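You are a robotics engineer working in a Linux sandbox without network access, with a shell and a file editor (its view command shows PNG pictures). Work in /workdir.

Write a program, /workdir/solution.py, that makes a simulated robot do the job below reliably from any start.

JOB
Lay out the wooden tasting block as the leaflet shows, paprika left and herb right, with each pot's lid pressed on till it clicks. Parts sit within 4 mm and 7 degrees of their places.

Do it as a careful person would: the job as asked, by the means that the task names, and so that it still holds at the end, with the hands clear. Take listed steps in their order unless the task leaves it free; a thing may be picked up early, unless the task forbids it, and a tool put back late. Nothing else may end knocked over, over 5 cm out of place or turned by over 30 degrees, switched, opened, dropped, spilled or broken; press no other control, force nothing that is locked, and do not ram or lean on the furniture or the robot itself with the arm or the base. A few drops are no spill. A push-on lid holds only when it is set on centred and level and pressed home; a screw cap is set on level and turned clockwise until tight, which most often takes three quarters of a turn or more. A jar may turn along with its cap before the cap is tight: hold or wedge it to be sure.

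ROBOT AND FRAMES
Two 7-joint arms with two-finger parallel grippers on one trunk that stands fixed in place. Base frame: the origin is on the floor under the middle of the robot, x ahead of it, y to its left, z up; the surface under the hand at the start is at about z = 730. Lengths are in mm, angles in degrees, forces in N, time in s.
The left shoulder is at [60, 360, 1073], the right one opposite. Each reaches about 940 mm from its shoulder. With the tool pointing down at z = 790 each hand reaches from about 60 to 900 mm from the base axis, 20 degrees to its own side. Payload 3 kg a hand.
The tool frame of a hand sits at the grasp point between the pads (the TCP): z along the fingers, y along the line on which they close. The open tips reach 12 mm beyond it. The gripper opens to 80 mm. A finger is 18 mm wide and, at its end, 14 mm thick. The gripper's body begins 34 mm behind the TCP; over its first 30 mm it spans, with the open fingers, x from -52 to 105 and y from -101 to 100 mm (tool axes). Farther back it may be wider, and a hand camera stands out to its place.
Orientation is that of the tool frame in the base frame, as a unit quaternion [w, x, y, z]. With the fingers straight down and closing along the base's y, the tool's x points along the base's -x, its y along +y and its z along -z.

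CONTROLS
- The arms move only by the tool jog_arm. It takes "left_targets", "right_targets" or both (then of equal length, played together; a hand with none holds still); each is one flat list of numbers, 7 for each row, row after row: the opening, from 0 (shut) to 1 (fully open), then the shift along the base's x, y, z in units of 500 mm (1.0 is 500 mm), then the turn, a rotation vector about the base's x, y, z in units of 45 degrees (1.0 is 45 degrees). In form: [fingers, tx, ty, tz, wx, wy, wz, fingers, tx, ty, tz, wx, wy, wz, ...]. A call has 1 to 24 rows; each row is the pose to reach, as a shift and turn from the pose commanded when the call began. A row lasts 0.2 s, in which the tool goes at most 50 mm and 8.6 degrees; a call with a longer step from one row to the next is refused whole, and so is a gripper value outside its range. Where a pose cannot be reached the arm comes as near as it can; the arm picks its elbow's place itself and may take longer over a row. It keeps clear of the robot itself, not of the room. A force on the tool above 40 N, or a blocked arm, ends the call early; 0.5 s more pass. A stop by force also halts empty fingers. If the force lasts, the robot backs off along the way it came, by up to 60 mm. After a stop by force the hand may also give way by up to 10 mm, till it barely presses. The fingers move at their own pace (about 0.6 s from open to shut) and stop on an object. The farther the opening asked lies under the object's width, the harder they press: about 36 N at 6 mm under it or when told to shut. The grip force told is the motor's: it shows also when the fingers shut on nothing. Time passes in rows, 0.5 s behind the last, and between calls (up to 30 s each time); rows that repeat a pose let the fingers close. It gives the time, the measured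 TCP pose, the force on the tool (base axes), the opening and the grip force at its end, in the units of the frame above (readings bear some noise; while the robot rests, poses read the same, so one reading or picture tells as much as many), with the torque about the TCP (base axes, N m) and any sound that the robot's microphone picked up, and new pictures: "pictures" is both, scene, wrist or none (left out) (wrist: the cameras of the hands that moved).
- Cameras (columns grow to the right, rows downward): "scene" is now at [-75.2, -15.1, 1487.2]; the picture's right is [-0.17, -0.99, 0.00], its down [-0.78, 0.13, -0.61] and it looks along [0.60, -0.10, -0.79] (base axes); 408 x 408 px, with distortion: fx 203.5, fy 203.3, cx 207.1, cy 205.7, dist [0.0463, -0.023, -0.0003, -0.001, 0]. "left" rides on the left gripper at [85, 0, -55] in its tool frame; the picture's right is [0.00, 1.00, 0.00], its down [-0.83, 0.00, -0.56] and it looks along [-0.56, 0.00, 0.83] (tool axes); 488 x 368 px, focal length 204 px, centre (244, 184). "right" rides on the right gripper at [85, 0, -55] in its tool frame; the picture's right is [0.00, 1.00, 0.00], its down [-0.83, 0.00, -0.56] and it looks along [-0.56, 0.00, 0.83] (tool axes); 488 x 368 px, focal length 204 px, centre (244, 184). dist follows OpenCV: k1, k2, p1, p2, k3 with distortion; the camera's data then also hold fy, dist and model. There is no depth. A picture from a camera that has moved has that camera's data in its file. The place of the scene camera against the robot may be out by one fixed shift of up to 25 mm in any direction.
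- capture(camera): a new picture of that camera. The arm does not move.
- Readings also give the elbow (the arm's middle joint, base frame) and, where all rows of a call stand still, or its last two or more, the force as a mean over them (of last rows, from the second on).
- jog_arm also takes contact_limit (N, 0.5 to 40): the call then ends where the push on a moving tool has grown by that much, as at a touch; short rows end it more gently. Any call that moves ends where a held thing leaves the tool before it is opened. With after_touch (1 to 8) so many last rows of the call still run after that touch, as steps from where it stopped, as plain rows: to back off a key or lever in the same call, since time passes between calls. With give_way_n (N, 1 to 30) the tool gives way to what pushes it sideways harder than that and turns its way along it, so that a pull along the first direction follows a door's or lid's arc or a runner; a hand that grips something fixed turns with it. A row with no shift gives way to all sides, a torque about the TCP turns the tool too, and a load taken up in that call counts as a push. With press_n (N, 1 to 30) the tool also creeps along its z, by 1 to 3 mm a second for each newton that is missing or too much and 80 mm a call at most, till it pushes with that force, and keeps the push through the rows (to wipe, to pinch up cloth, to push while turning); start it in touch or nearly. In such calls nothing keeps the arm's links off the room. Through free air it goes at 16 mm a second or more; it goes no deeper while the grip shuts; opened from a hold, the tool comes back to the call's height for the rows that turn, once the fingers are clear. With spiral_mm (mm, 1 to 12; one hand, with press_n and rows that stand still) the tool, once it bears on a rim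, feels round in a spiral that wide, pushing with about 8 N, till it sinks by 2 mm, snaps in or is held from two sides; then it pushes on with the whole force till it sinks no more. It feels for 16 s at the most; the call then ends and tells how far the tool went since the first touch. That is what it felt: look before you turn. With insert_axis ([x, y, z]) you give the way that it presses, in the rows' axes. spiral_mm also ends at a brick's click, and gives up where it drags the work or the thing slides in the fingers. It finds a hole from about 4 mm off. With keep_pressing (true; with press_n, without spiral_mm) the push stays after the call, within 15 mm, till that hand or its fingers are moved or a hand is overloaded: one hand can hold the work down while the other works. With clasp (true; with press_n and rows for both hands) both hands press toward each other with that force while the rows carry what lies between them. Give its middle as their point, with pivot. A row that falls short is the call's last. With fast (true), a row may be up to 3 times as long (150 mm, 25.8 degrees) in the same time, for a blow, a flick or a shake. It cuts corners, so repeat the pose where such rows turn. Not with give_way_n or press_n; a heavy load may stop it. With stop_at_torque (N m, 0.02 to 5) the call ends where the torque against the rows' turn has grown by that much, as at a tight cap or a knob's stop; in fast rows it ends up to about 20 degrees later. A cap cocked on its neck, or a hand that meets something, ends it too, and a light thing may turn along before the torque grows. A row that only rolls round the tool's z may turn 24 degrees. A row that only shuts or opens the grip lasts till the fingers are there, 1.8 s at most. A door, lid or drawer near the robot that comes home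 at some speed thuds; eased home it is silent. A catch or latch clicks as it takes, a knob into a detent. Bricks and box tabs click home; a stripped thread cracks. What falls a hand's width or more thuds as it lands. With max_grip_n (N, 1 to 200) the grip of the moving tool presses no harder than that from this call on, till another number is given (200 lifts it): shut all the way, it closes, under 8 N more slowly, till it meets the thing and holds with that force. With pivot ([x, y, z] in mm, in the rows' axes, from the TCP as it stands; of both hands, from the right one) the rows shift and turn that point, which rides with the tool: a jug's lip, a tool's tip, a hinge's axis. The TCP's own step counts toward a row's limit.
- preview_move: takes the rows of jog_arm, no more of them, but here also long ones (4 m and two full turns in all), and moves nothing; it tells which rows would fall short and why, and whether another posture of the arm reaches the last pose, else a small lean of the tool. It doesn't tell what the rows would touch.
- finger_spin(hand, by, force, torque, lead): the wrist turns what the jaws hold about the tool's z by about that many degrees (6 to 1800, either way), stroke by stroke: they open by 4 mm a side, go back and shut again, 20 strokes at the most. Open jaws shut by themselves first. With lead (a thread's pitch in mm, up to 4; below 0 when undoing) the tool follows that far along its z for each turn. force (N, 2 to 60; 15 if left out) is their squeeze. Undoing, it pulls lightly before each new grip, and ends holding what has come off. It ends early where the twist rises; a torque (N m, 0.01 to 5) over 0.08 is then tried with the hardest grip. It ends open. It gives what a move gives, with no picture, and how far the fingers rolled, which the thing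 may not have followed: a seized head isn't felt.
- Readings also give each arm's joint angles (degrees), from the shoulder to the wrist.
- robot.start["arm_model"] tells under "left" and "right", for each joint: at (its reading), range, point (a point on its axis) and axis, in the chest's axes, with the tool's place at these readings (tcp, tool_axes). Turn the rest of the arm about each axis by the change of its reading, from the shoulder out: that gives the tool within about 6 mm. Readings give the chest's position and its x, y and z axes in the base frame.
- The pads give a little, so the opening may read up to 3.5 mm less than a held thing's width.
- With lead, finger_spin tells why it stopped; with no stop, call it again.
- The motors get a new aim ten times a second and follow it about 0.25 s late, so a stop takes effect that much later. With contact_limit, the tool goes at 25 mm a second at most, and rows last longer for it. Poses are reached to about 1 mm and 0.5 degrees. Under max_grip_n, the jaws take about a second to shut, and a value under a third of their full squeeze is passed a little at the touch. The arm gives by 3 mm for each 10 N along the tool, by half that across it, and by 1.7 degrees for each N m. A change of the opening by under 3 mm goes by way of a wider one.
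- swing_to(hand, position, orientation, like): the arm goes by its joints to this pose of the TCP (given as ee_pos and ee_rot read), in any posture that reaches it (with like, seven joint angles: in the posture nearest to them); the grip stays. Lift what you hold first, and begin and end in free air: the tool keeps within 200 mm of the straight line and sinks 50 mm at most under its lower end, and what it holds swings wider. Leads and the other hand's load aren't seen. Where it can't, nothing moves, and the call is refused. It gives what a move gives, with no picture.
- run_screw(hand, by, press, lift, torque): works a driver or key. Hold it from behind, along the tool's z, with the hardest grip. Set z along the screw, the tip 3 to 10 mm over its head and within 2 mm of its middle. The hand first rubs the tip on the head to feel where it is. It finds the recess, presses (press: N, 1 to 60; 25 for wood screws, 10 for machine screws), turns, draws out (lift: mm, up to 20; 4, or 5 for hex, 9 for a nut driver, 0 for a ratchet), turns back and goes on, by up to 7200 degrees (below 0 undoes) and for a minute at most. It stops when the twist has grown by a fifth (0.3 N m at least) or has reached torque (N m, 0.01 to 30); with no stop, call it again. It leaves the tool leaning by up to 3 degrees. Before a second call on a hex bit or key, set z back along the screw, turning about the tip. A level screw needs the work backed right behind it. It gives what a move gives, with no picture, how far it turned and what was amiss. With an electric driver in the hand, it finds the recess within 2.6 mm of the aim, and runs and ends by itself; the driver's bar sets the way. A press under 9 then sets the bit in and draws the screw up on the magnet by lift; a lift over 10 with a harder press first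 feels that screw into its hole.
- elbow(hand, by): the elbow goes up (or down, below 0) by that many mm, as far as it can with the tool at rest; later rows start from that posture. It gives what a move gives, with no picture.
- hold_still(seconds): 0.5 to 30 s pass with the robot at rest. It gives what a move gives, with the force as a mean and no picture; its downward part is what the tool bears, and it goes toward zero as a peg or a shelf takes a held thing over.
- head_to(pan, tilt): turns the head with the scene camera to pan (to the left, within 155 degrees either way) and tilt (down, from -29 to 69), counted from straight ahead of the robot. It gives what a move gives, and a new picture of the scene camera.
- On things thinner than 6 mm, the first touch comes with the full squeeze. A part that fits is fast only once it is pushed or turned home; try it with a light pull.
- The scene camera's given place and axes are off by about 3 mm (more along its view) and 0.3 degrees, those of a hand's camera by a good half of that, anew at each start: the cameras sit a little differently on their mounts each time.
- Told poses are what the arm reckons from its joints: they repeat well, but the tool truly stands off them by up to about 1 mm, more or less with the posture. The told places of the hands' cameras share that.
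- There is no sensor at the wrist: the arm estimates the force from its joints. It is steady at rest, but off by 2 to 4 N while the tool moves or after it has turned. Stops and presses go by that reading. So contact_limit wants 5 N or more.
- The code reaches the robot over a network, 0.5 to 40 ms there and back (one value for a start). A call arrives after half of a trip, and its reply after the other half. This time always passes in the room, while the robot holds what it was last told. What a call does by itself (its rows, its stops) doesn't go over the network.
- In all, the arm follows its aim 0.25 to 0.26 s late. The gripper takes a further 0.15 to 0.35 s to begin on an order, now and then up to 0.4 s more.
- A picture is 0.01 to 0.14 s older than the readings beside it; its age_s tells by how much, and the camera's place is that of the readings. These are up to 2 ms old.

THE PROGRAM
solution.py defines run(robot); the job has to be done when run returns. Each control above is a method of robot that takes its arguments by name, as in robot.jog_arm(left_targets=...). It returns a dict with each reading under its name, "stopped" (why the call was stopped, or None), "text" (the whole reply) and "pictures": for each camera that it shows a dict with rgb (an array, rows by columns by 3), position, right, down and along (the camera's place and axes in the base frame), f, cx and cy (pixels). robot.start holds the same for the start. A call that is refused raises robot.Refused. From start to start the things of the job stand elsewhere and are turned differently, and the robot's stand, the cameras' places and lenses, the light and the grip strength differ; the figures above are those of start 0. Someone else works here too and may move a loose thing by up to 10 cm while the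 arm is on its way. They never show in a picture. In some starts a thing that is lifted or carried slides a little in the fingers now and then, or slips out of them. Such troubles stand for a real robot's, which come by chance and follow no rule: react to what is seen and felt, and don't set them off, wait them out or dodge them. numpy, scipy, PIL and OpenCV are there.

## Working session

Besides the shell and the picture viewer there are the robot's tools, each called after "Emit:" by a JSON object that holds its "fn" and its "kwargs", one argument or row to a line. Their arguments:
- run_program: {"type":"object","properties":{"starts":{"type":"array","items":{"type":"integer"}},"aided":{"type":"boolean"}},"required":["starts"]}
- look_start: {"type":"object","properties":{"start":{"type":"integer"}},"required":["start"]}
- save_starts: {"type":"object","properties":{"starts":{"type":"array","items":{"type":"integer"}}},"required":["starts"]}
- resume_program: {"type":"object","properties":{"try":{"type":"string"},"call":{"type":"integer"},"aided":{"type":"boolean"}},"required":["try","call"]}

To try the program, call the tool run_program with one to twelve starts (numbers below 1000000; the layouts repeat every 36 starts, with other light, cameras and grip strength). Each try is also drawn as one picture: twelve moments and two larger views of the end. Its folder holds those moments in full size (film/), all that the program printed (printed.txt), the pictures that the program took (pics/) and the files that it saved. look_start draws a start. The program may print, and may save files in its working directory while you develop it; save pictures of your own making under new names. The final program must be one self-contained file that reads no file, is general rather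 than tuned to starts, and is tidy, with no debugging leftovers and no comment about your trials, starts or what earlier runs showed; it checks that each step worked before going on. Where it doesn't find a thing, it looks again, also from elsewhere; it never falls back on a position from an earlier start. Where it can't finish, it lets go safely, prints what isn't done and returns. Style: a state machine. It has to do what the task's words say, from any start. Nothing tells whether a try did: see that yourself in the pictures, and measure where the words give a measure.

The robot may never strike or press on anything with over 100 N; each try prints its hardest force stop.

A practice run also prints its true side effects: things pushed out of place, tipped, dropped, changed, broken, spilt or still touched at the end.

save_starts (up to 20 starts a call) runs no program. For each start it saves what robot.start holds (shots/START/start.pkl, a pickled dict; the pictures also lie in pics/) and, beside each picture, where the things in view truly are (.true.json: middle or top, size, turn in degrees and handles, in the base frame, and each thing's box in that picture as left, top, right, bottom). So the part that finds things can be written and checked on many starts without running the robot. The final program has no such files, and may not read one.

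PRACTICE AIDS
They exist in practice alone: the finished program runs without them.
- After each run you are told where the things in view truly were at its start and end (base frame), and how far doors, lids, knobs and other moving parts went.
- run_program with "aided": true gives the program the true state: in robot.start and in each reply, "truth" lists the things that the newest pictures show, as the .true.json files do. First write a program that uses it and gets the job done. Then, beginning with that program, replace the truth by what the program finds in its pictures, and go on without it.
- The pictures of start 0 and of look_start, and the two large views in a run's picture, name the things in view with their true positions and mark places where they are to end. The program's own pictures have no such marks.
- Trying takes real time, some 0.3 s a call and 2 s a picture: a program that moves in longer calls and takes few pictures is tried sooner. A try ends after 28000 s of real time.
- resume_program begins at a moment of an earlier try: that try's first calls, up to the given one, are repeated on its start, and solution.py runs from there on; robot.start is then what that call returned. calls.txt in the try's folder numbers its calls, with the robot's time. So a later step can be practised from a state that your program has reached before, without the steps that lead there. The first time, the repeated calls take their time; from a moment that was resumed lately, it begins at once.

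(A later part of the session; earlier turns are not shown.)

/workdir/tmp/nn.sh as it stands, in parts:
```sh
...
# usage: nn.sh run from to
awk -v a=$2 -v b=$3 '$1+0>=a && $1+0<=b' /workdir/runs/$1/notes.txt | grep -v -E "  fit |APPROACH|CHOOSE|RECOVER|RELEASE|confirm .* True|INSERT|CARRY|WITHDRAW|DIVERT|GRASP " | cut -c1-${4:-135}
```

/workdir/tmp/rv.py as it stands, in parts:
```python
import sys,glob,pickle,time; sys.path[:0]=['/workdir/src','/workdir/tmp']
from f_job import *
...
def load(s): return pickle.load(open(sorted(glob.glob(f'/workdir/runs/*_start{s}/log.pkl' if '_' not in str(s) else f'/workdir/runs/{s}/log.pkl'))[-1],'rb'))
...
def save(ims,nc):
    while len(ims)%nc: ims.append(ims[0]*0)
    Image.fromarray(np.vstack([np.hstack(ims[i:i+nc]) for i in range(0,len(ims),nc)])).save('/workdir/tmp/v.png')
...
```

Emit:
{"fn": "run_program", "kwargs": {
  "starts": [252,253,254,255,256,257,258,259,260,261,262,264]
}}

```text
start 252: the program ran to its end; ended at 524 s after 350 calls; force stops 0; side effects: none; picture: runs/027_start252/film.png
truly, at the start (base frame, mm): tasting block middle [630.0, -197.0, 752.0], turned -143.0 degrees; paprika cracker middle [625.0, -393.0, 777.0], turned -90.0 degrees; paprika cracker middle [625.0, 79.0, 777.0], turned -90.0 degrees; paprika cracker middle [625.0, -449.0, 777.0], turned -90.0 degrees; paprika dip pot middle [833.0, -109.0, 759.0], turned 61.0 degrees; tasting spoon middle [607.0, -27.0, 785.0], turned -90.0 degrees; paprika sign middle [643.0, -494.0, 776.0], turned -90.0 degrees; herb cracker middle [625.0, 107.0, 777.0], turned -90.0 degrees; herb cracker middle [625.0, -421.0, 777.0], turned -90.0 degrees; herb cracker middle [625.0, 51.0, 777.0], turned -90.0 degrees; herb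 dip pot middle [759.0, -515.0, 759.0], turned -117.0 degrees; tasting spoon middle [607.0, -527.0, 785.0], turned -90.0 degrees; herb sign middle [643.0, 6.0, 776.0], turned -90.0 degrees; orange pot lid middle [837.0, -534.0, 746.0], turned -167.0 degrees; green pot lid middle [778.0, 41.0, 746.0], turned 125.0 degrees; slotted holder middle [625.0, 40.0, 750.0], turned -90.0 degrees
truly, at the end (base frame, mm): tasting block middle [630.0, -197.0, 752.0], turned -143.0 degrees; paprika cracker middle [669.0, -211.0, 779.0], turned -143.0 degrees; paprika cracker middle [711.0, -180.0, 779.0], turned -143.0 degrees; paprika cracker middle [690.0, -195.0, 779.0], turned -143.0 degrees; paprika dip pot middle [644.0, -139.0, 765.0], turned -4.0 degrees; tasting spoon middle [691.0, -104.0, 787.0], turned -143.0 degrees; paprika sign middle [737.0, -158.0, 778.0], turned -143.0 degrees; herb cracker middle [635.0, -237.0, 780.0], turned -143.0 degrees; herb cracker middle [613.0, -254.0, 779.0], turned -143.0 degrees; herb cracker middle [592.0, -269.0, 779.0], turned -143.0 degrees; herb dip pot middle [572.0, -194.0, 765.0], turned 19.0 degrees; tasting spoon middle [525.0, -229.0, 787.0], turned -143.0 degrees; herb sign middle [565.0, -290.0, 778.0], turned -143.0 degrees; orange pot lid middle [644.0, -139.0, 783.0], turned 166.0 degrees; green pot lid middle [572.0, -194.0, 783.0], turned 101.0 degrees; slotted holder middle [625.0, -460.0, 750.0], turned -90.0 degrees
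Done: every part is in its place, and both lids clicked.

start 253: the program ran to its end; ended at 525 s after 351 calls; force stops 0; side effects: none; picture: runs/027_start253/film.png
truly, at the start (base frame, mm): tasting block middle [628.0, -119.0, 752.0], turned -37.0 degrees; paprika cracker middle [675.0, -293.0, 777.0], turned -90.0 degrees; paprika cracker middle [675.0, 179.0, 777.0], turned -90.0 degrees; paprika cracker middle [675.0, -349.0, 777.0], turned -90.0 degrees; paprika dip pot middle [878.0, 118.0, 759.0], turned -97.0 degrees; tasting spoon middle [657.0, 73.0, 785.0], turned -90.0 degrees; paprika sign middle [693.0, -394.0, 776.0], turned -90.0 degrees; herb cracker middle [675.0, 207.0, 777.0], turned -90.0 degrees; herb cracker middle [675.0, -321.0, 777.0], turned -90.0 degrees; herb cracker middle [675.0, 151.0, 777.0], turned -90.0 degrees; herb dip pot middle [877.0, -288.0, 759.0], turned -136.0 degrees; tasting spoon middle [657.0, -427.0, 785.0], turned -90.0 degrees; herb sign middle [693.0, 106.0, 776.0], turned -90.0 degrees; orange pot lid middle [796.0, -426.0, 746.0], turned 14.0 degrees; green pot lid middle [820.0, 243.0, 746.0], turned 132.0 degrees; slotted holder middle [675.0, 140.0, 750.0], turned -90.0 degrees
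truly, at the end (base frame, mm): tasting block middle [628.0, -119.0, 752.0], turned -37.0 degrees; paprika cracker middle [635.0, -78.0, 779.0], turned -37.0 degrees; paprika cracker middle [591.0, -47.0, 779.0], turned -37.0 degrees; paprika cracker middle [613.0, -63.0, 779.0], turned -37.0 degrees; paprika dip pot middle [569.0, -122.0, 765.0], turned -65.0 degrees; tasting spoon middle [523.0, -89.0, 787.0], turned -37.0 degrees; paprika sign middle [564.0, -25.0, 778.0], turned -37.0 degrees; herb cracker middle [667.0, -105.0, 779.0], turned -37.0 degrees; herb cracker middle [689.0, -122.0, 779.0], turned -37.0 degrees; herb cracker middle [710.0, -136.0, 780.0], turned -37.0 degrees; herb dip pot middle [641.0, -176.0, 765.0], turned -94.0 degrees; tasting spoon middle [689.0, -212.0, 787.0], turned -37.0 degrees; herb sign middle [736.0, -156.0, 778.0], turned -37.0 degrees; orange pot lid middle [569.0, -122.0, 783.0], turned 58.0 degrees; green pot lid middle [641.0, -176.0, 783.0], turned 37.0 degrees; slotted holder middle [675.0, -360.0, 750.0], turned -90.0 degrees
Done: every part is in its place, and both lids clicked.

start 254: the program ran to its end; ended at 547 s after 349 calls; force stops 0; side effects: none; picture: runs/027_start254/film.png
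truly, at the start (base frame, mm): tasting block middle [705.0, -110.0, 752.0], turned -90.0 degrees; paprika cracker middle [675.0, -293.0, 777.0], turned -90.0 degrees; paprika cracker middle [675.0, 179.0, 777.0], turned -90.0 degrees; paprika cracker middle [675.0, -349.0, 777.0], turned -90.0 degrees; paprika dip pot middle [861.0, 53.0, 759.0], turned 28.0 degrees; tasting spoon middle [657.0, 73.0, 785.0], turned -90.0 degrees; paprika sign middle [693.0, -394.0, 776.0], turned -90.0 degrees; herb cracker middle [675.0, 207.0, 777.0], turned -90.0 degrees; herb cracker middle [675.0, -321.0, 777.0], turned -90.0 degrees; herb cracker middle [675.0, 151.0, 777.0], turned -90.0 degrees; herb dip pot middle [798.0, -292.0, 759.0], turned 47.0 degrees; tasting spoon middle [657.0, -427.0, 785.0], turned -90.0 degrees; herb sign middle [693.0, 106.0, 776.0], turned -90.0 degrees; orange pot lid middle [868.0, -347.0, 746.0], turned 90.0 degrees; green pot lid middle [779.0, 199.0, 746.0], turned 50.0 degrees; slotted holder middle [675.0, -360.0, 750.0], turned -90.0 degrees
truly, at the end (base frame, mm): tasting block middle [705.0, -110.0, 752.0], turned -90.0 degrees; paprika cracker middle [740.0, -87.0, 779.0], turned -90.0 degrees; paprika cracker middle [740.0, -36.0, 779.0], turned -90.0 degrees; paprika cracker middle [740.0, -62.0, 779.0], turned -90.0 degrees; paprika dip pot middle [667.0, -64.0, 765.0], turned -1.0 degrees; tasting spoon middle [668.0, -6.0, 787.0], turned -90.0 degrees; paprika sign middle [740.0, -3.0, 778.0], turned -90.0 degrees; herb cracker middle [739.0, -184.0, 779.0], turned -90.0 degrees; herb cracker middle [740.0, -132.0, 779.0], turned -90.0 degrees; herb cracker middle [740.0, -157.0, 779.0], turned -90.0 degrees; herb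 dip pot middle [667.0, -155.0, 765.0], turned -119.0 degrees; tasting spoon middle [667.0, -215.0, 787.0], turned -90.0 degrees; herb sign middle [740.0, -218.0, 778.0], turned -90.0 degrees; orange pot lid middle [667.0, -64.0, 783.0], turned 115.0 degrees; green pot lid middle [667.0, -155.0, 783.0], turned 52.0 degrees; slotted holder middle [675.0, -360.0, 750.0], turned -90.0 degrees
Done: every part is in its place, and both lids clicked.

start 255: the program ran to its end; ended at 521 s after 341 calls; force stops 0; side effects: none; picture: runs/027_start255/film.png
truly, at the start (base frame, mm): tasting block middle [562.0, -146.0, 752.0], turned 17.0 degrees; paprika cracker middle [565.0, -329.0, 777.0], turned -90.0 degrees; paprika cracker middle [569.0, 143.0, 777.0], turned -90.0 degrees; paprika cracker middle [565.0, -385.0, 777.0], turned -90.0 degrees; paprika dip pot middle [743.0, 38.0, 759.0], turned -103.0 degrees; tasting spoon middle [550.0, 37.0, 785.0], turned -90.0 degrees; paprika sign middle [583.0, -430.0, 776.0], turned -90.0 degrees; herb cracker middle [569.0, 171.0, 777.0], turned -90.0 degrees; herb cracker middle [565.0, -357.0, 777.0], turned -90.0 degrees; herb cracker middle [569.0, 115.0, 777.0], turned -90.0 degrees; herb dip pot middle [662.0, -328.0, 759.0], turned -117.0 degrees; tasting spoon middle [546.0, -462.0, 785.0], turned -90.0 degrees; herb sign middle [586.0, 70.0, 776.0], turned -90.0 degrees; orange pot lid middle [776.0, -461.0, 746.0], turned -165.0 degrees; green pot lid middle [769.0, 158.0, 746.0], turned 97.0 degrees; slotted holder middle [569.0, 104.0, 750.0], turned -90.0 degrees
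truly, at the end (base frame, mm): tasting block middle [562.0, -146.0, 752.0], turned 17.0 degrees; paprika cracker middle [533.0, -119.0, 780.0], turned 17.0 degrees; paprika cracker middle [481.0, -136.0, 779.0], turned 17.0 degrees; paprika cracker middle [506.0, -128.0, 779.0], turned 17.0 degrees; paprika dip pot middle [530.0, -197.0, 765.0], turned -142.0 degrees; tasting spoon middle [474.0, -214.0, 787.0], turned 17.0 degrees; paprika sign middle [449.0, -145.0, 778.0], turned 17.0 degrees; herb cracker middle [573.0, -107.0, 779.0], turned 17.0 degrees; herb cracker middle [598.0, -99.0, 779.0], turned 17.0 degrees; herb cracker middle [623.0, -91.0, 779.0], turned 17.0 degrees; herb dip pot middle [617.0, -169.0, 765.0], turned -175.0 degrees; tasting spoon middle [672.0, -151.0, 787.0], turned 17.0 degrees; orange pot lid middle [530.0, -197.0, 783.0], turned -77.0 degrees; green pot lid middle [617.0, -169.0, 783.0], turned 55.0 degrees; slotted holder middle [565.0, -396.0, 750.0], turned -90.0 degrees; red cloth middle [640.0, -664.0, 735.0], its own corners [[775.0, -593.0, 731.0], [768.0, -739.0, 731.0], [517.0, -764.0, 731.0], [510.0, -628.0, 731.0]], 56% lying open
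Done: every part is in its place, and both lids clicked.

start 256: the program ran to its end; ended at 516 s after 346 calls; force stops 0; side effects: none; picture: runs/027_start256/film.png
truly, at the start (base frame, mm): tasting block middle [655.0, -210.0, 752.0], turned -90.0 degrees; paprika cracker middle [625.0, -393.0, 777.0], turned -90.0 degrees; paprika cracker middle [625.0, 79.0, 777.0], turned -90.0 degrees; paprika cracker middle [625.0, -449.0, 777.0], turned -90.0 degrees; paprika dip pot middle [765.0, -34.0, 759.0], turned -134.0 degrees; tasting spoon middle [607.0, -27.0, 785.0], turned -90.0 degrees; paprika sign middle [643.0, -494.0, 776.0], turned -90.0 degrees; herb cracker middle [625.0, 107.0, 777.0], turned -90.0 degrees; herb cracker middle [625.0, -421.0, 777.0], turned -90.0 degrees; herb cracker middle [625.0, 51.0, 777.0], turned -90.0 degrees; herb dip pot middle [788.0, -294.0, 759.0], turned -127.0 degrees; tasting spoon middle [607.0, -527.0, 785.0], turned -90.0 degrees; herb sign middle [643.0, 6.0, 776.0], turned -90.0 degrees; orange pot lid middle [762.0, -474.0, 746.0], turned 152.0 degrees; green pot lid middle [794.0, 71.0, 746.0], turned 104.0 degrees; slotted holder middle [625.0, -460.0, 750.0], turned -90.0 degrees
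truly, at the end (base frame, mm): tasting block middle [655.0, -210.0, 752.0], turned -90.0 degrees; paprika cracker middle [690.0, -189.0, 779.0], turned -90.0 degrees; paprika cracker middle [691.0, -137.0, 779.0], turned -90.0 degrees; paprika cracker middle [690.0, -162.0, 779.0], turned -90.0 degrees; paprika dip pot middle [617.0, -166.0, 765.0], turned 25.0 degrees; tasting spoon middle [617.0, -106.0, 787.0], turned -90.0 degrees; paprika sign middle [690.0, -102.0, 778.0], turned -90.0 degrees; herb cracker middle [689.0, -233.0, 779.0], turned -90.0 degrees; herb cracker middle [691.0, -259.0, 779.0], turned -90.0 degrees; herb cracker middle [690.0, -285.0, 779.0], turned -90.0 degrees; herb dip pot middle [618.0, -256.0, 765.0], turned -137.0 degrees; tasting spoon middle [617.0, -315.0, 787.0], turned -90.0 degrees; herb sign middle [690.0, -318.0, 778.0], turned -90.0 degrees; orange pot lid middle [617.0, -166.0, 783.0], turned 165.0 degrees; green pot lid middle [618.0, -256.0, 783.0], turned 121.0 degrees; slotted holder middle [625.0, -460.0, 750.0], turned -90.0 degrees
Done: every part is in its place, and both lids clicked.

start 257: the program ran to its end; ended at 598 s after 381 calls; force stops 0; side effects: none; picture: runs/027_start257/film.png
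truly, at the start (base frame, mm): tasting block middle [646.0, -106.0, 752.0], turned -6.0 degrees; paprika cracker middle [645.0, -311.0, 777.0], turned -93.0 degrees; paprika cracker middle [669.0, 160.0, 777.0], turned -93.0 degrees; paprika cracker middle [642.0, -367.0, 777.0], turned -93.0 degrees; paprika dip pot middle [823.0, 35.0, 759.0], turned 125.0 degrees; tasting spoon middle [645.0, 56.0, 785.0], turned -93.0 degrees; paprika sign middle [658.0, -413.0, 776.0], turned -93.0 degrees; herb cracker middle [670.0, 188.0, 777.0], turned -93.0 degrees; herb cracker middle [644.0, -339.0, 777.0], turned -93.0 degrees; herb cracker middle [667.0, 133.0, 777.0], turned -93.0 degrees; herb dip pot middle [821.0, -302.0, 759.0], turned 107.0 degrees; tasting spoon middle [620.0, -444.0, 785.0], turned -93.0 degrees; herb sign middle [683.0, 87.0, 776.0], turned -93.0 degrees; orange pot lid middle [830.0, -438.0, 746.0], turned 132.0 degrees; green pot lid middle [854.0, 122.0, 746.0], turned -23.0 degrees; slotted holder middle [667.0, 122.0, 750.0], turned -93.0 degrees
truly, at the end (base frame, mm): tasting block middle [646.0, -106.0, 752.0], turned -6.0 degrees; paprika cracker middle [629.0, -69.0, 779.0], turned -6.0 degrees; paprika cracker middle [579.0, -62.0, 780.0], turned -7.0 degrees; paprika cracker middle [602.0, -67.0, 779.0], turned -6.0 degrees; paprika dip pot middle [597.0, -139.0, 765.0], turned -135.0 degrees; tasting spoon middle [746.0, -156.0, 787.0], turned -7.0 degrees; paprika sign middle [542.0, -60.0, 778.0], turned -6.0 degrees; herb cracker middle [673.0, -73.0, 779.0], turned -6.0 degrees; herb cracker middle [698.0, -77.0, 779.0], turned -7.0 degrees; herb cracker middle [724.0, -80.0, 779.0], turned -6.0 degrees; herb dip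 pot middle [687.0, -150.0, 765.0], turned 15.0 degrees; herb sign middle [757.0, -84.0, 778.0], turned -7.0 degrees; orange pot lid middle [597.0, -139.0, 783.0], turned -155.0 degrees; green pot lid middle [687.0, -150.0, 783.0], turned 2.0 degrees; slotted holder middle [642.0, -378.0, 750.0], turned -93.0 degrees; red cloth middle [739.0, -614.0, 735.0], its own corners [[874.0, -544.0, 731.0], [867.0, -689.0, 731.0], [617.0, -715.0, 731.0], [609.0, -578.0, 731.0]], 56% lying open
Done: every part is in its place, and both lids clicked.

start 258: the program ran to its end; ended at 563 s after 378 calls; force stops 0; side effects: none; picture: runs/027_start258/film.png
truly, at the start (base frame, mm): tasting block middle [571.0, -116.0, 752.0], turned 170.0 degrees; paprika cracker middle [625.0, -343.0, 777.0], turned -90.0 degrees; paprika cracker middle [625.0, 129.0, 777.0], turned -90.0 degrees; paprika cracker middle [625.0, -399.0, 777.0], turned -90.0 degrees; paprika dip pot middle [772.0, -75.0, 759.0], turned -171.0 degrees; tasting spoon middle [607.0, 23.0, 785.0], turned -90.0 degrees; paprika sign middle [643.0, -444.0, 776.0], turned -90.0 degrees; herb cracker middle [625.0, 157.0, 777.0], turned -90.0 degrees; herb cracker middle [625.0, -371.0, 777.0], turned -90.0 degrees; herb cracker middle [625.0, 101.0, 777.0], turned -90.0 degrees; herb dip pot middle [774.0, -300.0, 759.0], turned 108.0 degrees; tasting spoon middle [607.0, -477.0, 785.0], turned -90.0 degrees; herb sign middle [643.0, 56.0, 776.0], turned -90.0 degrees; orange pot lid middle [819.0, -385.0, 746.0], turned 8.0 degrees; green pot lid middle [772.0, 37.0, 746.0], turned 177.0 degrees; slotted holder middle [625.0, -410.0, 750.0], turned -90.0 degrees
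truly, at the end (base frame, mm): tasting block middle [571.0, -116.0, 752.0], turned 169.0 degrees; paprika cracker middle [615.0, -160.0, 779.0], turned 169.0 degrees; paprika cracker middle [590.0, -153.0, 779.0], turned 169.0 degrees; paprika cracker middle [641.0, -164.0, 779.0], turned 169.0 degrees; paprika dip pot middle [622.0, -85.0, 765.0], turned -121.0 degrees; tasting spoon middle [681.0, -97.0, 787.0], turned 167.0 degrees; paprika sign middle [671.0, -169.0, 778.0], turned 169.0 degrees; herb cracker middle [546.0, -147.0, 779.0], turned 169.0 degrees; herb cracker middle [521.0, -142.0, 779.0], turned 169.0 degrees; herb cracker middle [494.0, -137.0, 779.0], turned 169.0 degrees; herb dip pot middle [534.0, -69.0, 765.0], turned -180.0 degrees; orange pot lid middle [622.0, -85.0, 783.0], turned 66.0 degrees; green pot lid middle [534.0, -69.0, 783.0], turned 131.0 degrees; slotted holder middle [625.0, -410.0, 750.0], turned -90.0 degrees; red cloth middle [690.0, -664.0, 735.0], its own corners [[825.0, -593.0, 731.0], [818.0, -739.0, 731.0], [567.0, -764.0, 731.0], [560.0, -628.0, 731.0]], 56% lying open; cream cloth middle [707.0, 350.0, 739.0], its own corners [[584.0, 255.0, 731.0], [591.0, 406.0, 731.0], [829.0, 451.0, 731.0], [828.0, 290.0, 731.0]], 43% lying open
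Done: every part is in its place, and both lids clicked.

start 259: the program ran to its end; ended at 533 s after 343 calls; force stops 0; side effects: none; picture: runs/027_start259/film.png
truly, at the start (base frame, mm): tasting block middle [541.0, -113.0, 752.0], turned 72.0 degrees; paprika cracker middle [558.0, -298.0, 777.0], turned -92.0 degrees; paprika cracker middle [571.0, 174.0, 777.0], turned -92.0 degrees; paprika cracker middle [556.0, -354.0, 777.0], turned -92.0 degrees; paprika dip pot middle [714.0, 20.0, 759.0], turned -20.0 degrees; tasting spoon middle [550.0, 68.0, 785.0], turned -92.0 degrees; paprika sign middle [573.0, -400.0, 776.0], turned -92.0 degrees; herb cracker middle [572.0, 202.0, 777.0], turned -92.0 degrees; herb cracker middle [557.0, -326.0, 777.0], turned -92.0 degrees; herb cracker middle [570.0, 146.0, 777.0], turned -92.0 degrees; herb dip pot middle [689.0, -294.0, 759.0], turned -171.0 degrees; tasting spoon middle [536.0, -432.0, 785.0], turned -92.0 degrees; herb sign middle [587.0, 100.0, 776.0], turned -92.0 degrees; orange pot lid middle [700.0, -376.0, 746.0], turned 142.0 degrees; green pot lid middle [736.0, 214.0, 746.0], turned -39.0 degrees; slotted holder middle [556.0, -365.0, 750.0], turned -92.0 degrees
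truly, at the end (base frame, mm): tasting block middle [541.0, -113.0, 752.0], turned 72.0 degrees; paprika cracker middle [502.0, -122.0, 779.0], turned 72.0 degrees; paprika cracker middle [484.0, -171.0, 779.0], turned 72.0 degrees; paprika cracker middle [492.0, -146.0, 779.0], turned 72.0 degrees; paprika dip pot middle [563.0, -167.0, 765.0], turned -24.0 degrees; tasting spoon middle [545.0, -223.0, 787.0], turned 71.0 degrees; paprika sign middle [474.0, -203.0, 778.0], turned 72.0 degrees; herb cracker middle [515.0, -80.0, 779.0], turned 71.0 degrees; herb cracker middle [523.0, -56.0, 779.0], turned 72.0 degrees; herb cracker middle [532.0, -31.0, 779.0], turned 72.0 degrees; tasting spoon middle [609.0, -26.0, 787.0], turned 71.0 degrees; herb sign middle [542.0, 0.0, 778.0], turned 72.0 degrees; orange pot lid middle [563.0, -167.0, 783.0], turned 134.0 degrees; green pot lid middle [591.0, -81.0, 783.0], turned -52.0 degrees; slotted holder middle [556.0, -365.0, 750.0], turned -92.0 degrees; red cloth middle [639.0, -614.0, 735.0], its own corners [[774.0, -544.0, 731.0], [767.0, -689.0, 731.0], [517.0, -715.0, 731.0], [509.0, -578.0, 731.0]], 56% lying open
Done: every part is in its place, and both lids clicked.

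start 260: the program ran to its end; ended at 512 s after 353 calls; force stops 0; side effects: none; picture: runs/027_start260/film.png
truly, at the start (base frame, mm): tasting block middle [571.0, -159.0, 752.0], turned -61.0 degrees; paprika cracker middle [625.0, -343.0, 777.0], turned -90.0 degrees; paprika cracker middle [625.0, 129.0, 777.0], turned -90.0 degrees; paprika cracker middle [625.0, -399.0, 777.0], turned -90.0 degrees; paprika dip pot middle [792.0, 19.0, 759.0], turned -70.0 degrees; tasting spoon middle [607.0, 23.0, 785.0], turned -90.0 degrees; paprika sign middle [643.0, -444.0, 776.0], turned -90.0 degrees; herb cracker middle [625.0, 157.0, 777.0], turned -90.0 degrees; herb cracker middle [625.0, -371.0, 777.0], turned -90.0 degrees; herb cracker middle [625.0, 101.0, 777.0], turned -90.0 degrees; herb dip pot middle [799.0, -289.0, 759.0], turned -61.0 degrees; tasting spoon middle [607.0, -477.0, 785.0], turned -90.0 degrees; herb sign middle [643.0, 56.0, 776.0], turned -90.0 degrees; orange pot lid middle [807.0, -405.0, 746.0], turned -167.0 degrees; green pot lid middle [777.0, 163.0, 746.0], turned 51.0 degrees; slotted holder middle [625.0, -410.0, 750.0], turned -90.0 degrees
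truly, at the end (base frame, mm): tasting block middle [571.0, -159.0, 752.0], turned -61.0 degrees; paprika cracker middle [593.0, -125.0, 779.0], turned -61.0 degrees; paprika cracker middle [566.0, -79.0, 780.0], turned -61.0 degrees; paprika cracker middle [580.0, -102.0, 779.0], turned -61.0 degrees; paprika dip pot middle [517.0, -138.0, 765.0], turned -33.0 degrees; tasting spoon middle [488.0, -86.0, 787.0], turned -59.0 degrees; paprika sign middle [549.0, -48.0, 778.0], turned -61.0 degrees; herb cracker middle [613.0, -161.0, 779.0], turned -61.0 degrees; herb cracker middle [626.0, -186.0, 780.0], turned -61.0 degrees; herb cracker middle [637.0, -210.0, 779.0], turned -61.0 degrees; herb dip pot middle [560.0, -217.0, 765.0], turned -35.0 degrees; tasting spoon middle [588.0, -269.0, 787.0], turned -61.0 degrees; herb sign middle [654.0, -236.0, 778.0], turned -61.0 degrees; orange pot lid middle [517.0, -138.0, 783.0], turned -138.0 degrees; green pot lid middle [560.0, -217.0, 783.0], turned 93.0 degrees; slotted holder middle [625.0, -410.0, 750.0], turned -90.0 degrees
Done: every part is in its place, and both lids clicked.

start 261: the program ran to its end; ended at 554 s after 372 calls; force stops 0; side effects: none; picture: runs/027_start261/film.png
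truly, at the start (base frame, mm): tasting block middle [675.0, -112.0, 752.0], turned -57.0 degrees; paprika cracker middle [614.0, -292.0, 777.0], turned -91.0 degrees; paprika cracker middle [622.0, 180.0, 777.0], turned -91.0 degrees; paprika cracker middle [613.0, -348.0, 777.0], turned -91.0 degrees; paprika dip pot middle [718.0, 80.0, 759.0], turned 28.0 degrees; tasting spoon middle [602.0, 74.0, 785.0], turned -91.0 degrees; paprika sign middle [631.0, -393.0, 776.0], turned -91.0 degrees; herb cracker middle [622.0, 208.0, 777.0], turned -91.0 degrees; herb cracker middle [614.0, -320.0, 777.0], turned -91.0 degrees; herb cracker middle [621.0, 152.0, 777.0], turned -91.0 degrees; herb dip pot middle [825.0, -384.0, 759.0], turned -177.0 degrees; tasting spoon middle [594.0, -425.0, 785.0], turned -91.0 degrees; herb sign middle [638.0, 107.0, 776.0], turned -91.0 degrees; orange pot lid middle [781.0, -474.0, 745.0], turned -58.0 degrees; green pot lid middle [842.0, 188.0, 746.0], turned -24.0 degrees; slotted holder middle [613.0, -359.0, 750.0], turned -91.0 degrees
truly, at the end (base frame, mm): tasting block middle [675.0, -112.0, 752.0], turned -57.0 degrees; paprika cracker middle [693.0, -74.0, 779.0], turned -57.0 degrees; paprika cracker middle [664.0, -31.0, 779.0], turned -57.0 degrees; paprika cracker middle [678.0, -53.0, 779.0], turned -57.0 degrees; paprika dip pot middle [620.0, -95.0, 765.0], turned 11.0 degrees; tasting spoon middle [586.0, -45.0, 787.0], turned -57.0 degrees; paprika sign middle [646.0, -2.0, 778.0], turned -57.0 degrees; herb cracker middle [745.0, -154.0, 779.0], turned -57.0 degrees; herb cracker middle [717.0, -111.0, 779.0], turned -57.0 degrees; herb cracker middle [730.0, -133.0, 779.0], turned -57.0 degrees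; herb dip pot middle [669.0, -171.0, 765.0], turned -143.0 degrees; tasting spoon middle [701.0, -219.0, 787.0], turned -57.0 degrees; herb sign middle [764.0, -183.0, 778.0], turned -57.0 degrees; orange pot lid middle [620.0, -95.0, 783.0], turned 56.0 degrees; green pot lid middle [669.0, -171.0, 783.0], turned -7.0 degrees; slotted holder middle [613.0, -359.0, 750.0], turned -91.0 degrees
Done: every part is in its place, and both lids clicked.

start 262: the program ran to its end; ended at 669 s after 410 calls; force stops 0; side effects: none; picture: runs/027_start262/film.png
truly, at the start (base frame, mm): tasting block middle [705.0, -87.0, 752.0], turned 16.0 degrees; paprika cracker middle [725.0, -293.0, 777.0], turned -90.0 degrees; paprika cracker middle [725.0, 179.0, 777.0], turned -90.0 degrees; paprika cracker middle [725.0, -349.0, 777.0], turned -90.0 degrees; paprika dip pot middle [895.0, 49.0, 759.0], turned 159.0 degrees; tasting spoon middle [707.0, 73.0, 785.0], turned -90.0 degrees; paprika sign middle [743.0, -394.0, 776.0], turned -90.0 degrees; herb cracker middle [725.0, 207.0, 777.0], turned -90.0 degrees; herb cracker middle [725.0, -321.0, 777.0], turned -90.0 degrees; herb cracker middle [725.0, 151.0, 777.0], turned -90.0 degrees; herb dip pot middle [905.0, -293.0, 759.0], turned -121.0 degrees; tasting spoon middle [707.0, -427.0, 785.0], turned -90.0 degrees; herb sign middle [743.0, 106.0, 776.0], turned -90.0 degrees; orange pot lid middle [904.0, -377.0, 746.0], turned 142.0 degrees; green pot lid middle [851.0, 218.0, 746.0], turned 113.0 degrees; slotted holder middle [725.0, 140.0, 750.0], turned -90.0 degrees
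truly, at the end (base frame, mm): tasting block middle [705.0, -87.0, 752.0], turned 16.0 degrees; paprika cracker middle [674.0, -58.0, 779.0], turned 16.0 degrees; paprika cracker middle [625.0, -73.0, 779.0], turned 15.0 degrees; paprika cracker middle [650.0, -65.0, 779.0], turned 15.0 degrees; paprika dip pot middle [671.0, -135.0, 765.0], turned -50.0 degrees; tasting spoon middle [816.0, -96.0, 787.0], turned 13.0 degrees; paprika sign middle [592.0, -81.0, 778.0], turned 16.0 degrees; herb cracker middle [718.0, -47.0, 779.0], turned 16.0 degrees; herb cracker middle [741.0, -39.0, 779.0], turned 15.0 degrees; herb cracker middle [768.0, -33.0, 779.0], turned 16.0 degrees; herb dip pot middle [758.0, -110.0, 765.0], turned -31.0 degrees; tasting spoon middle [615.0, -151.0, 787.0], turned 15.0 degrees; herb sign middle [801.0, -23.0, 778.0], turned 16.0 degrees; orange pot lid middle [671.0, -135.0, 783.0], turned -152.0 degrees; green pot lid middle [758.0, -110.0, 783.0], turned 1.0 degrees; slotted holder middle [725.0, -360.0, 750.0], turned -90.0 degrees
Done: every part is in its place, and both lids clicked.

start 264: the program ran to its end; ended at 599 s after 374 calls; force stops 0; side effects: none; picture: runs/027_start264/film.png
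truly, at the start (base frame, mm): tasting block middle [755.0, -110.0, 752.0], turned -90.0 degrees; paprika cracker middle [725.0, -293.0, 777.0], turned -90.0 degrees; paprika cracker middle [725.0, 179.0, 777.0], turned -90.0 degrees; paprika cracker middle [725.0, -349.0, 777.0], turned -90.0 degrees; paprika dip pot middle [878.0, 56.0, 759.0], turned -140.0 degrees; tasting spoon middle [707.0, 73.0, 785.0], turned -90.0 degrees; paprika sign middle [743.0, -394.0, 776.0], turned -90.0 degrees; herb cracker middle [725.0, 207.0, 777.0], turned -90.0 degrees; herb cracker middle [725.0, -321.0, 777.0], turned -90.0 degrees; herb cracker middle [725.0, 151.0, 777.0], turned -90.0 degrees; herb dip pot middle [894.0, -247.0, 759.0], turned 11.0 degrees; tasting spoon middle [707.0, -427.0, 785.0], turned -90.0 degrees; herb sign middle [743.0, 106.0, 776.0], turned -90.0 degrees; orange pot lid middle [909.0, -400.0, 746.0], turned 25.0 degrees; green pot lid middle [832.0, 160.0, 746.0], turned -49.0 degrees; slotted holder middle [725.0, -360.0, 750.0], turned -90.0 degrees
truly, at the end (base frame, mm): tasting block middle [754.0, -110.0, 752.0], turned -90.0 degrees; paprika cracker middle [788.0, -87.0, 779.0], turned -90.0 degrees; paprika cracker middle [788.0, -36.0, 779.0], turned -90.0 degrees; paprika cracker middle [790.0, -64.0, 780.0], turned -90.0 degrees; paprika dip pot middle [717.0, -64.0, 765.0], turned -115.0 degrees; tasting spoon middle [717.0, -6.0, 787.0], turned -90.0 degrees; paprika sign middle [789.0, -3.0, 778.0], turned -91.0 degrees; herb cracker middle [789.0, -184.0, 779.0], turned -90.0 degrees; herb cracker middle [788.0, -132.0, 779.0], turned -90.0 degrees; herb cracker middle [789.0, -158.0, 779.0], turned -90.0 degrees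; herb dip pot middle [715.0, -153.0, 765.0], turned 7.0 degrees; tasting spoon middle [715.0, -213.0, 787.0], turned -90.0 degrees; herb sign middle [789.0, -219.0, 778.0], turned -90.0 degrees; orange pot lid middle [717.0, -64.0, 783.0], turned 51.0 degrees; green pot lid middle [715.0, -153.0, 783.0], turned -12.0 degrees; slotted holder middle [725.0, -360.0, 750.0], turned -90.0 degrees
Done: every part is in its place, and both lids clicked.
```

```bash
cd /workdir; grep -E "SETBACK|SEEK|STOPPED|HEARD.*thud|LOST|END" runs/027_*/notes.txt runs/026_*/notes.txt | sed 's/runs\///; s/\/notes.txt//' | cut -c1-150; ls runs/027_start258 runs/027_start258/film; python3 - <<'E'
import pickle,sys
sys.path[:0]=['/workdir/tmp']
from rv import *
ims=[]
for s in (255,257,258,259):
    L=load('027_start%d'%s)
    for P in L[-3:]:
        im=np.ascontiguousarray(P['rgb'][::-1,::-1]); cv2.putText(im,f"{s} {P['tag']}",(5,15),0,0.5,(255,255,0),1); ims.append(im)
save(ims,3)
E
```

```text
027_start252: 303.2 #205 SEEK pic 51
027_start252: 524.4 #350 END cpu 40
027_start253: 525.2 #351 END cpu 28
027_start254: 547.0 #349 END cpu 39
027_start255: 520.6 #341 END cpu 26
027_start256: 396.5 #268 SEEK pic 66
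027_start256: 515.9 #346 END cpu 37
027_start257: 365.9 #236 SEEK pic 56
027_start257: 598.4 #381 END cpu 48
027_start258: 353.1 #232 SEEK pic 58
027_start258: 368.4 #243 SEEK pic 63
027_start258: 383.3 #254 SEEK pic 68
027_start258: 398.4 #265 SEEK pic 73
027_start258: 563.1 #378 END cpu 36
027_start259: 533.2 #343 END cpu 27
027_start260: 348.4 #239 SEEK pic 58
027_start260: 512.3 #353 END cpu 31
027_start261: 554.2 #372 END cpu 31
027_start262: 668.6 #410 END cpu 97
027_start264: 515.1 #320   STOPPED stopped in row 2 (left hand): it sank and bears again, or is held from two sides; the commanded pose is now the mea
027_start264: 599.2 #374 END cpu 81
026_start250: 445.0 #280 SEEK pic 66
026_start250: 595.3 #382 END cpu 88
026_start263: 622.4 #390 END cpu 55
026_start271: 425.6 #289   STOPPED stopped in row 2 (left hand): it sank and bears again, or is held from two sides; the commanded pose is now the mea
026_start271: 502.6 #343 END cpu 26
runs/027_start258:
calls.pkl
calls.txt
film
film.png
log.pkl
notes.txt
pics
printed.txt
solution.py

runs/027_start258/film:
00_0s.png
01_24s.png
02_48s.png
03_91s.png
04_116s.png
05_148s.png
06_184s.png
07_233s.png
08_288s.png
09_378s.png
10_469s.png
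11_563s.png
```

View /workdir/tmp/v.png

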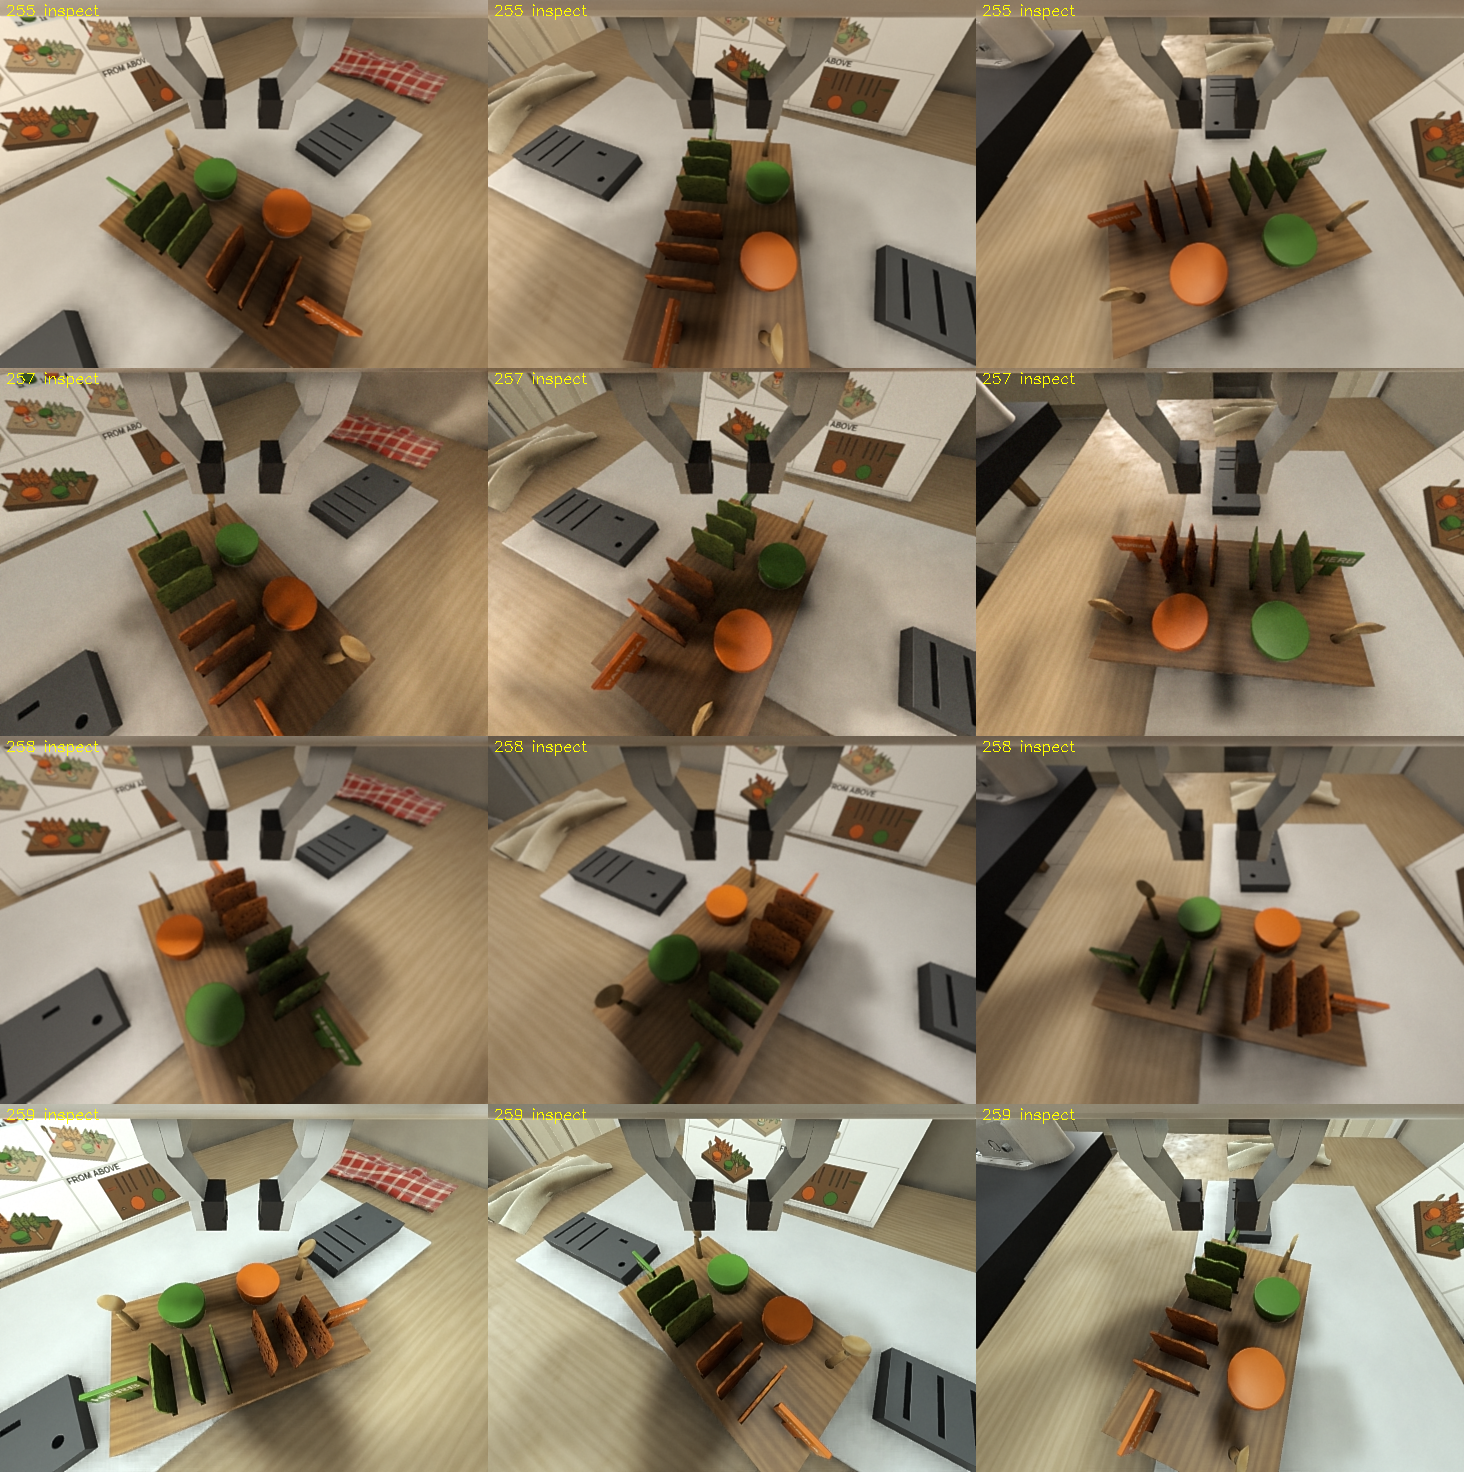

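```bash
cd /workdir; awk '$1+0>=335 && $1+0<=425' runs/027_start258/notes.txt | cut -c1-150; grep -B8 -A8 SEEK runs/027_start257/notes.txt | cut -c1-150
```

```text
 338.0 #221     fit herb pot 1 n70 s0.90 l0.90 d0.25 a1.00 move -1.9 -0.5 0.00 (773.8 -299.8 740.0 y0.0 l0.0)
 340.2 #223     fit herb pot 2 n120 s0.77 l0.82 d0.14 a1.00 move 0.5 0.4 0.00 (774.3 -299.4 740.0 y0.0 l0.0)
 340.2 #223 GRASP HERB POT pic 56
 348.9 #228   held op 43.3
 348.9 #228 CARRY HERB POT pic 56
 351.1 #230     fit block 1 n157 s0.81 l0.81 d0.18 a0.96 move 2.1 0.5 0.21 (569.2 -114.2 764.0 y169.8 l0.0)
 353.1 #232     fit block 2 n162 s0.63 l0.29 d0.17 a0.95 move 0.4 -0.1 -0.11 (568.7 -114.1 764.0 y169.7 l0.0)
 353.1 #232     fit block 1 n39 s0.49 l0.49 d0.25 a0.98 move -0.6 -0.4 -0.38 (569.9 -113.9 764.0 y169.4 l0.0)
 353.1 #232 SEEK pic 58
 362.9 #239     fit block 3 n381 s0.78 l0.79 d0.10 a0.98 move 0.7 -0.1 -0.32 (570.5 -115.3 764.0 y169.7 l0.0)
 362.9 #239     fit block 3 n219 s0.48 l0.52 d0.13 a0.75 move -0.8 0.2 -0.38 (570.4 -115.2 764.0 y-10.4 l0.0)
 362.9 #239     fit block 3 n140 s0.28 l0.26 d0.31 a0.72 move -6.8 2.8 -2.66 (647.0 -129.1 764.0 y169.8 l0.0)
 362.9 #239     fit block 3 n132 s0.27 l0.25 d0.28 a0.50 move 6.9 -2.8 -2.65 (647.2 -129.1 764.0 y-10.2 l0.0)
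 362.9 #239 DIVERT HERB POT pic 61
 362.9 #239   plan herb pot right cost 6 tilt 0 from (555.4 -120.7 892.5 y85.5 l0.3) to block (533.0 -69.9 746.0 y169.7 l0.0) spin -98 
 362.9 #239 CARRY HERB POT pic 61
 366.4 #241     fit block 1 n153 s0.76 l0.76 d0.17 a0.95 move -0.2 -0.5 -0.09 (570.8 -114.8 764.0 y169.6 l0.0)
 368.4 #243     fit block 2 n184 s0.68 l0.49 d0.15 a0.96 move -0.0 -0.0 -0.07 (570.8 -114.8 764.0 y169.5 l0.0)
 368.4 #243     fit block 1 n37 s0.46 l0.46 d0.31 a0.98 move -0.1 -0.2 -0.26 (571.0 -114.6 764.0 y169.3 l0.0)
 368.4 #243 SEEK pic 63
 378.2 #250     fit block 3 n480 s0.80 l0.87 d0.09 a0.98 move 2.4 -0.3 -0.44 (570.5 -115.4 764.0 y169.6 l0.0)
 378.2 #250     fit block 3 n237 s0.40 l0.47 d0.13 a0.75 move -2.5 0.3 -0.46 (570.4 -115.4 764.0 y-10.5 l0.0)
 378.2 #250     fit block 3 n157 s0.30 l0.26 d0.29 a0.74 move -8.6 2.3 -2.93 (647.2 -129.5 764.0 y169.6 l0.0)
 378.2 #250     fit block 3 n149 s0.29 l0.25 d0.25 a0.52 move 8.5 -2.3 -2.93 (647.1 -129.5 764.0 y-10.4 l0.0)
 378.2 #250 DIVERT HERB POT pic 66
 378.2 #250   plan herb pot right cost 6 tilt -0 from (556.7 -121.6 892.2 y85.5 l0.2) to block (533.2 -69.9 746.0 y169.6 l0.0) spin -98 
 378.2 #250 CARRY HERB POT pic 66
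 381.2 #252     fit block 1 n144 s0.73 l0.73 d0.20 a0.95 move -0.8 -1.6 -0.33 (571.6 -114.0 764.0 y169.2 l0.0)
 383.3 #254     fit block 2 n176 s0.67 l0.46 d0.18 a0.96 move 0.3 0.1 0.02 (571.3 -114.0 764.0 y169.2 l0.0)
 383.3 #254     fit block 1 n37 s0.46 l0.46 d0.33 a0.98 move 0.4 0.4 0.10 (571.2 -114.3 764.0 y169.3 l0.0)
 383.3 #254 SEEK pic 68
 393.1 #261     fit block 3 n383 s0.77 l0.71 d0.11 a0.99 move -0.1 0.4 -0.50 (570.4 -115.7 764.0 y169.5 l0.0)
 393.1 #261     fit block 3 n227 s0.49 l0.44 d0.14 a0.76 move 0.2 -0.3 -0.58 (570.4 -115.6 764.0 y-10.6 l0.0)
 393.1 #261     fit block 3 n131 s0.28 l0.18 d0.30 a0.73 move -0.4 1.2 -0.52 (646.5 -129.8 764.0 y169.5 l0.0)
 393.1 #261     fit block 3 n130 s0.28 l0.12 d0.27 a0.56 move 6.9 -1.3 -0.52 (652.9 -131.0 764.0 y-10.5 l0.0)
 393.1 #261 DIVERT HERB POT pic 71
 393.1 #261   plan herb pot right cost 6 tilt 0 from (557.7 -120.7 892.2 y85.5 l0.2) to block (533.1 -70.1 746.0 y169.5 l0.0) spin -98 
 393.1 #261 CARRY HERB POT pic 71
 396.4 #263     fit block 1 n155 s0.79 l0.79 d0.16 a0.96 move 0.5 -1.3 0.08 (570.1 -114.3 764.0 y169.6 l0.0)
 398.4 #265     fit block 2 n185 s0.69 l0.46 d0.13 a0.97 move 0.0 -0.0 -0.06 (570.1 -114.3 764.0 y169.5 l0.0)
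 398.4 #265     fit block 1 n36 s0.45 l0.45 d0.35 a0.98 move -1.0 -0.1 -0.20 (571.1 -114.4 764.0 y169.4 l0.0)
 398.4 #265 SEEK pic 73
 408.3 #272     fit block 3 n385 s0.64 l0.72 d0.12 a0.98 move 1.9 -0.5 -0.18 (570.3 -114.8 764.0 y169.8 l0.0)
 408.3 #272     fit block 3 n165 s0.28 l0.45 d0.16 a0.76 move -2.4 0.9 -0.36 (569.9 -114.3 764.0 y-10.4 l0.0)
 408.3 #272     fit block 3 n113 s0.22 l0.27 d0.30 a0.75 move -8.4 1.6 -2.73 (646.4 -128.2 764.0 y169.8 l0.0)
 408.3 #272     fit block 3 n104 s0.21 l0.25 d0.29 a0.51 move 8.2 -1.5 -2.62 (646.2 -128.1 764.0 y-10.1 l0.0)
 408.3 #272 DIVERT HERB POT pic 76
 408.3 #272   plan herb pot right cost 6 tilt -0 from (556.5 -120.3 891.4 y85.6 l0.2) to block (532.8 -69.4 746.0 y169.8 l0.0) spin -98 
 408.3 #272 CARRY HERB POT pic 76
 411.4 #274     fit block 1 n146 s0.78 l0.78 d0.16 a0.96 move -0.5 -0.1 -0.23 (570.9 -114.7 764.0 y169.6 l0.0)
 413.4 #276     fit block 2 n184 s0.69 l0.46 d0.15 a0.97 move -0.0 -0.0 -0.06 (570.9 -114.7 764.0 y169.5 l0.0)
 413.4 #276     fit block 1 n42 s0.51 l0.51 d0.25 a1.00 move 0.8 -0.3 -0.35 (570.1 -114.3 764.0 y169.2 l0.0)
 413.4 #276 INSERT HERB POT pic 78
 418.9 #278     touch 8 left -0.0 op 43.3
 418.9 #278 RELEASE HERB POT pic 78
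 421.8 #281     fit block 1 n53 s0.59 l0.59 d0.27 a1.00 move -0.3 -0.2 0.02 (570.4 -114.2 764.0 y169.3 l0.0)
 421.8 #281     fit herb pot 1 n43 s0.75 l0.75 d0.18 a1.00 move 0.5 -1.3 0.00 (533.0 -67.1 746.0 y169.3 l0.0)
 423.6 #282 CHOOSE pic 79
 423.6 #282   plan paprika lid right cost 1 tilt -0 from (821.5 -382.9 740.0 y0.0 l0.0) to paprika pot (621.5 -84.0 777.0 y169.3 l0.0) spin -111 
 423.6 #282 APPROACH PAPRIKA LID pic 79
 349.3 #226     fit paprika pot 1 n55 s0.92 l0.92 d0.20 a1.00 move 0.2 -0.8 0.00 (597.3 -140.4 746.0 y-6.5 l0.0)
 351.2 #227 CHOOSE pic 54
 351.2 #227   plan herb pot right cost 10 tilt -0 from (820.6 -303.5 740.0 y0.0 l0.0) to block (686.6 -149.7 746.0 y-6.5 l0.0) spin 276 
 351.2 #227 APPROACH HERB POT pic 54
 363.7 #234     fit herb pot 1 n66 s0.86 l0.86 d0.23 a1.00 move -0.6 0.6 0.00 (820.0 -302.9 740.0 y0.0 l0.0)
 365.9 #236     fit herb pot 2 n68 s0.44 l0.01 d0.22 a0.50 move 0.0 0.0 0.00 (820.1 -302.8 740.0 y0.0 l0.0)
 365.9 #236     fit herb pot 1 n6 s0.08 l0.08 d1.04 a0.00 move 4.7 0.2 -0.00 (824.7 -302.7 740.0 y0.0 l0.0)
 365.9 #236 CHOOSE pic 56
 365.9 #236 SEEK pic 56
 374.6 #243     silhouette pot 3 q0.72 (764.1 -267.2 739.7 y-87.7 l2.6) 
 374.6 #243     fit herb pot 3 n161 s0.76 l0.85 d0.14 a1.00 move -0.4 -0.2 0.00 (762.5 -266.2 740.0 y0.0 l0.0)
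 374.6 #243 CHOOSE pic 59
 374.6 #243   plan herb pot right cost 7 tilt -0 from (762.5 -266.2 740.0 y0.0 l0.0) to block (686.6 -149.7 746.0 y-6.5 l0.0) spin 272 
 374.6 #243 APPROACH HERB POT pic 59
 390.4 #246     fit herb pot 1 n69 s0.90 l0.90 d0.24 a1.00 move 0.0 0.1 0.00 (762.6 -266.0 740.0 y0.0 l0.0)
 392.6 #248     fit herb pot 2 n139 s0.90 l0.92 d0.13 a1.00 move 0.1 0.1 0.00 (762.6 -265.9 740.0 y0.0 l0.0)
 392.6 #248 GRASP HERB POT pic 61
```

```bash
cd /workdir; python3 tmp/rv.py 1.0 3 027_start258:56:pot 027_start258:57:pot 027_start258:61:pot 027_start258:62:pot 027_start258:59:pot 027_start258:67:pot
```

```text
(no output)
```

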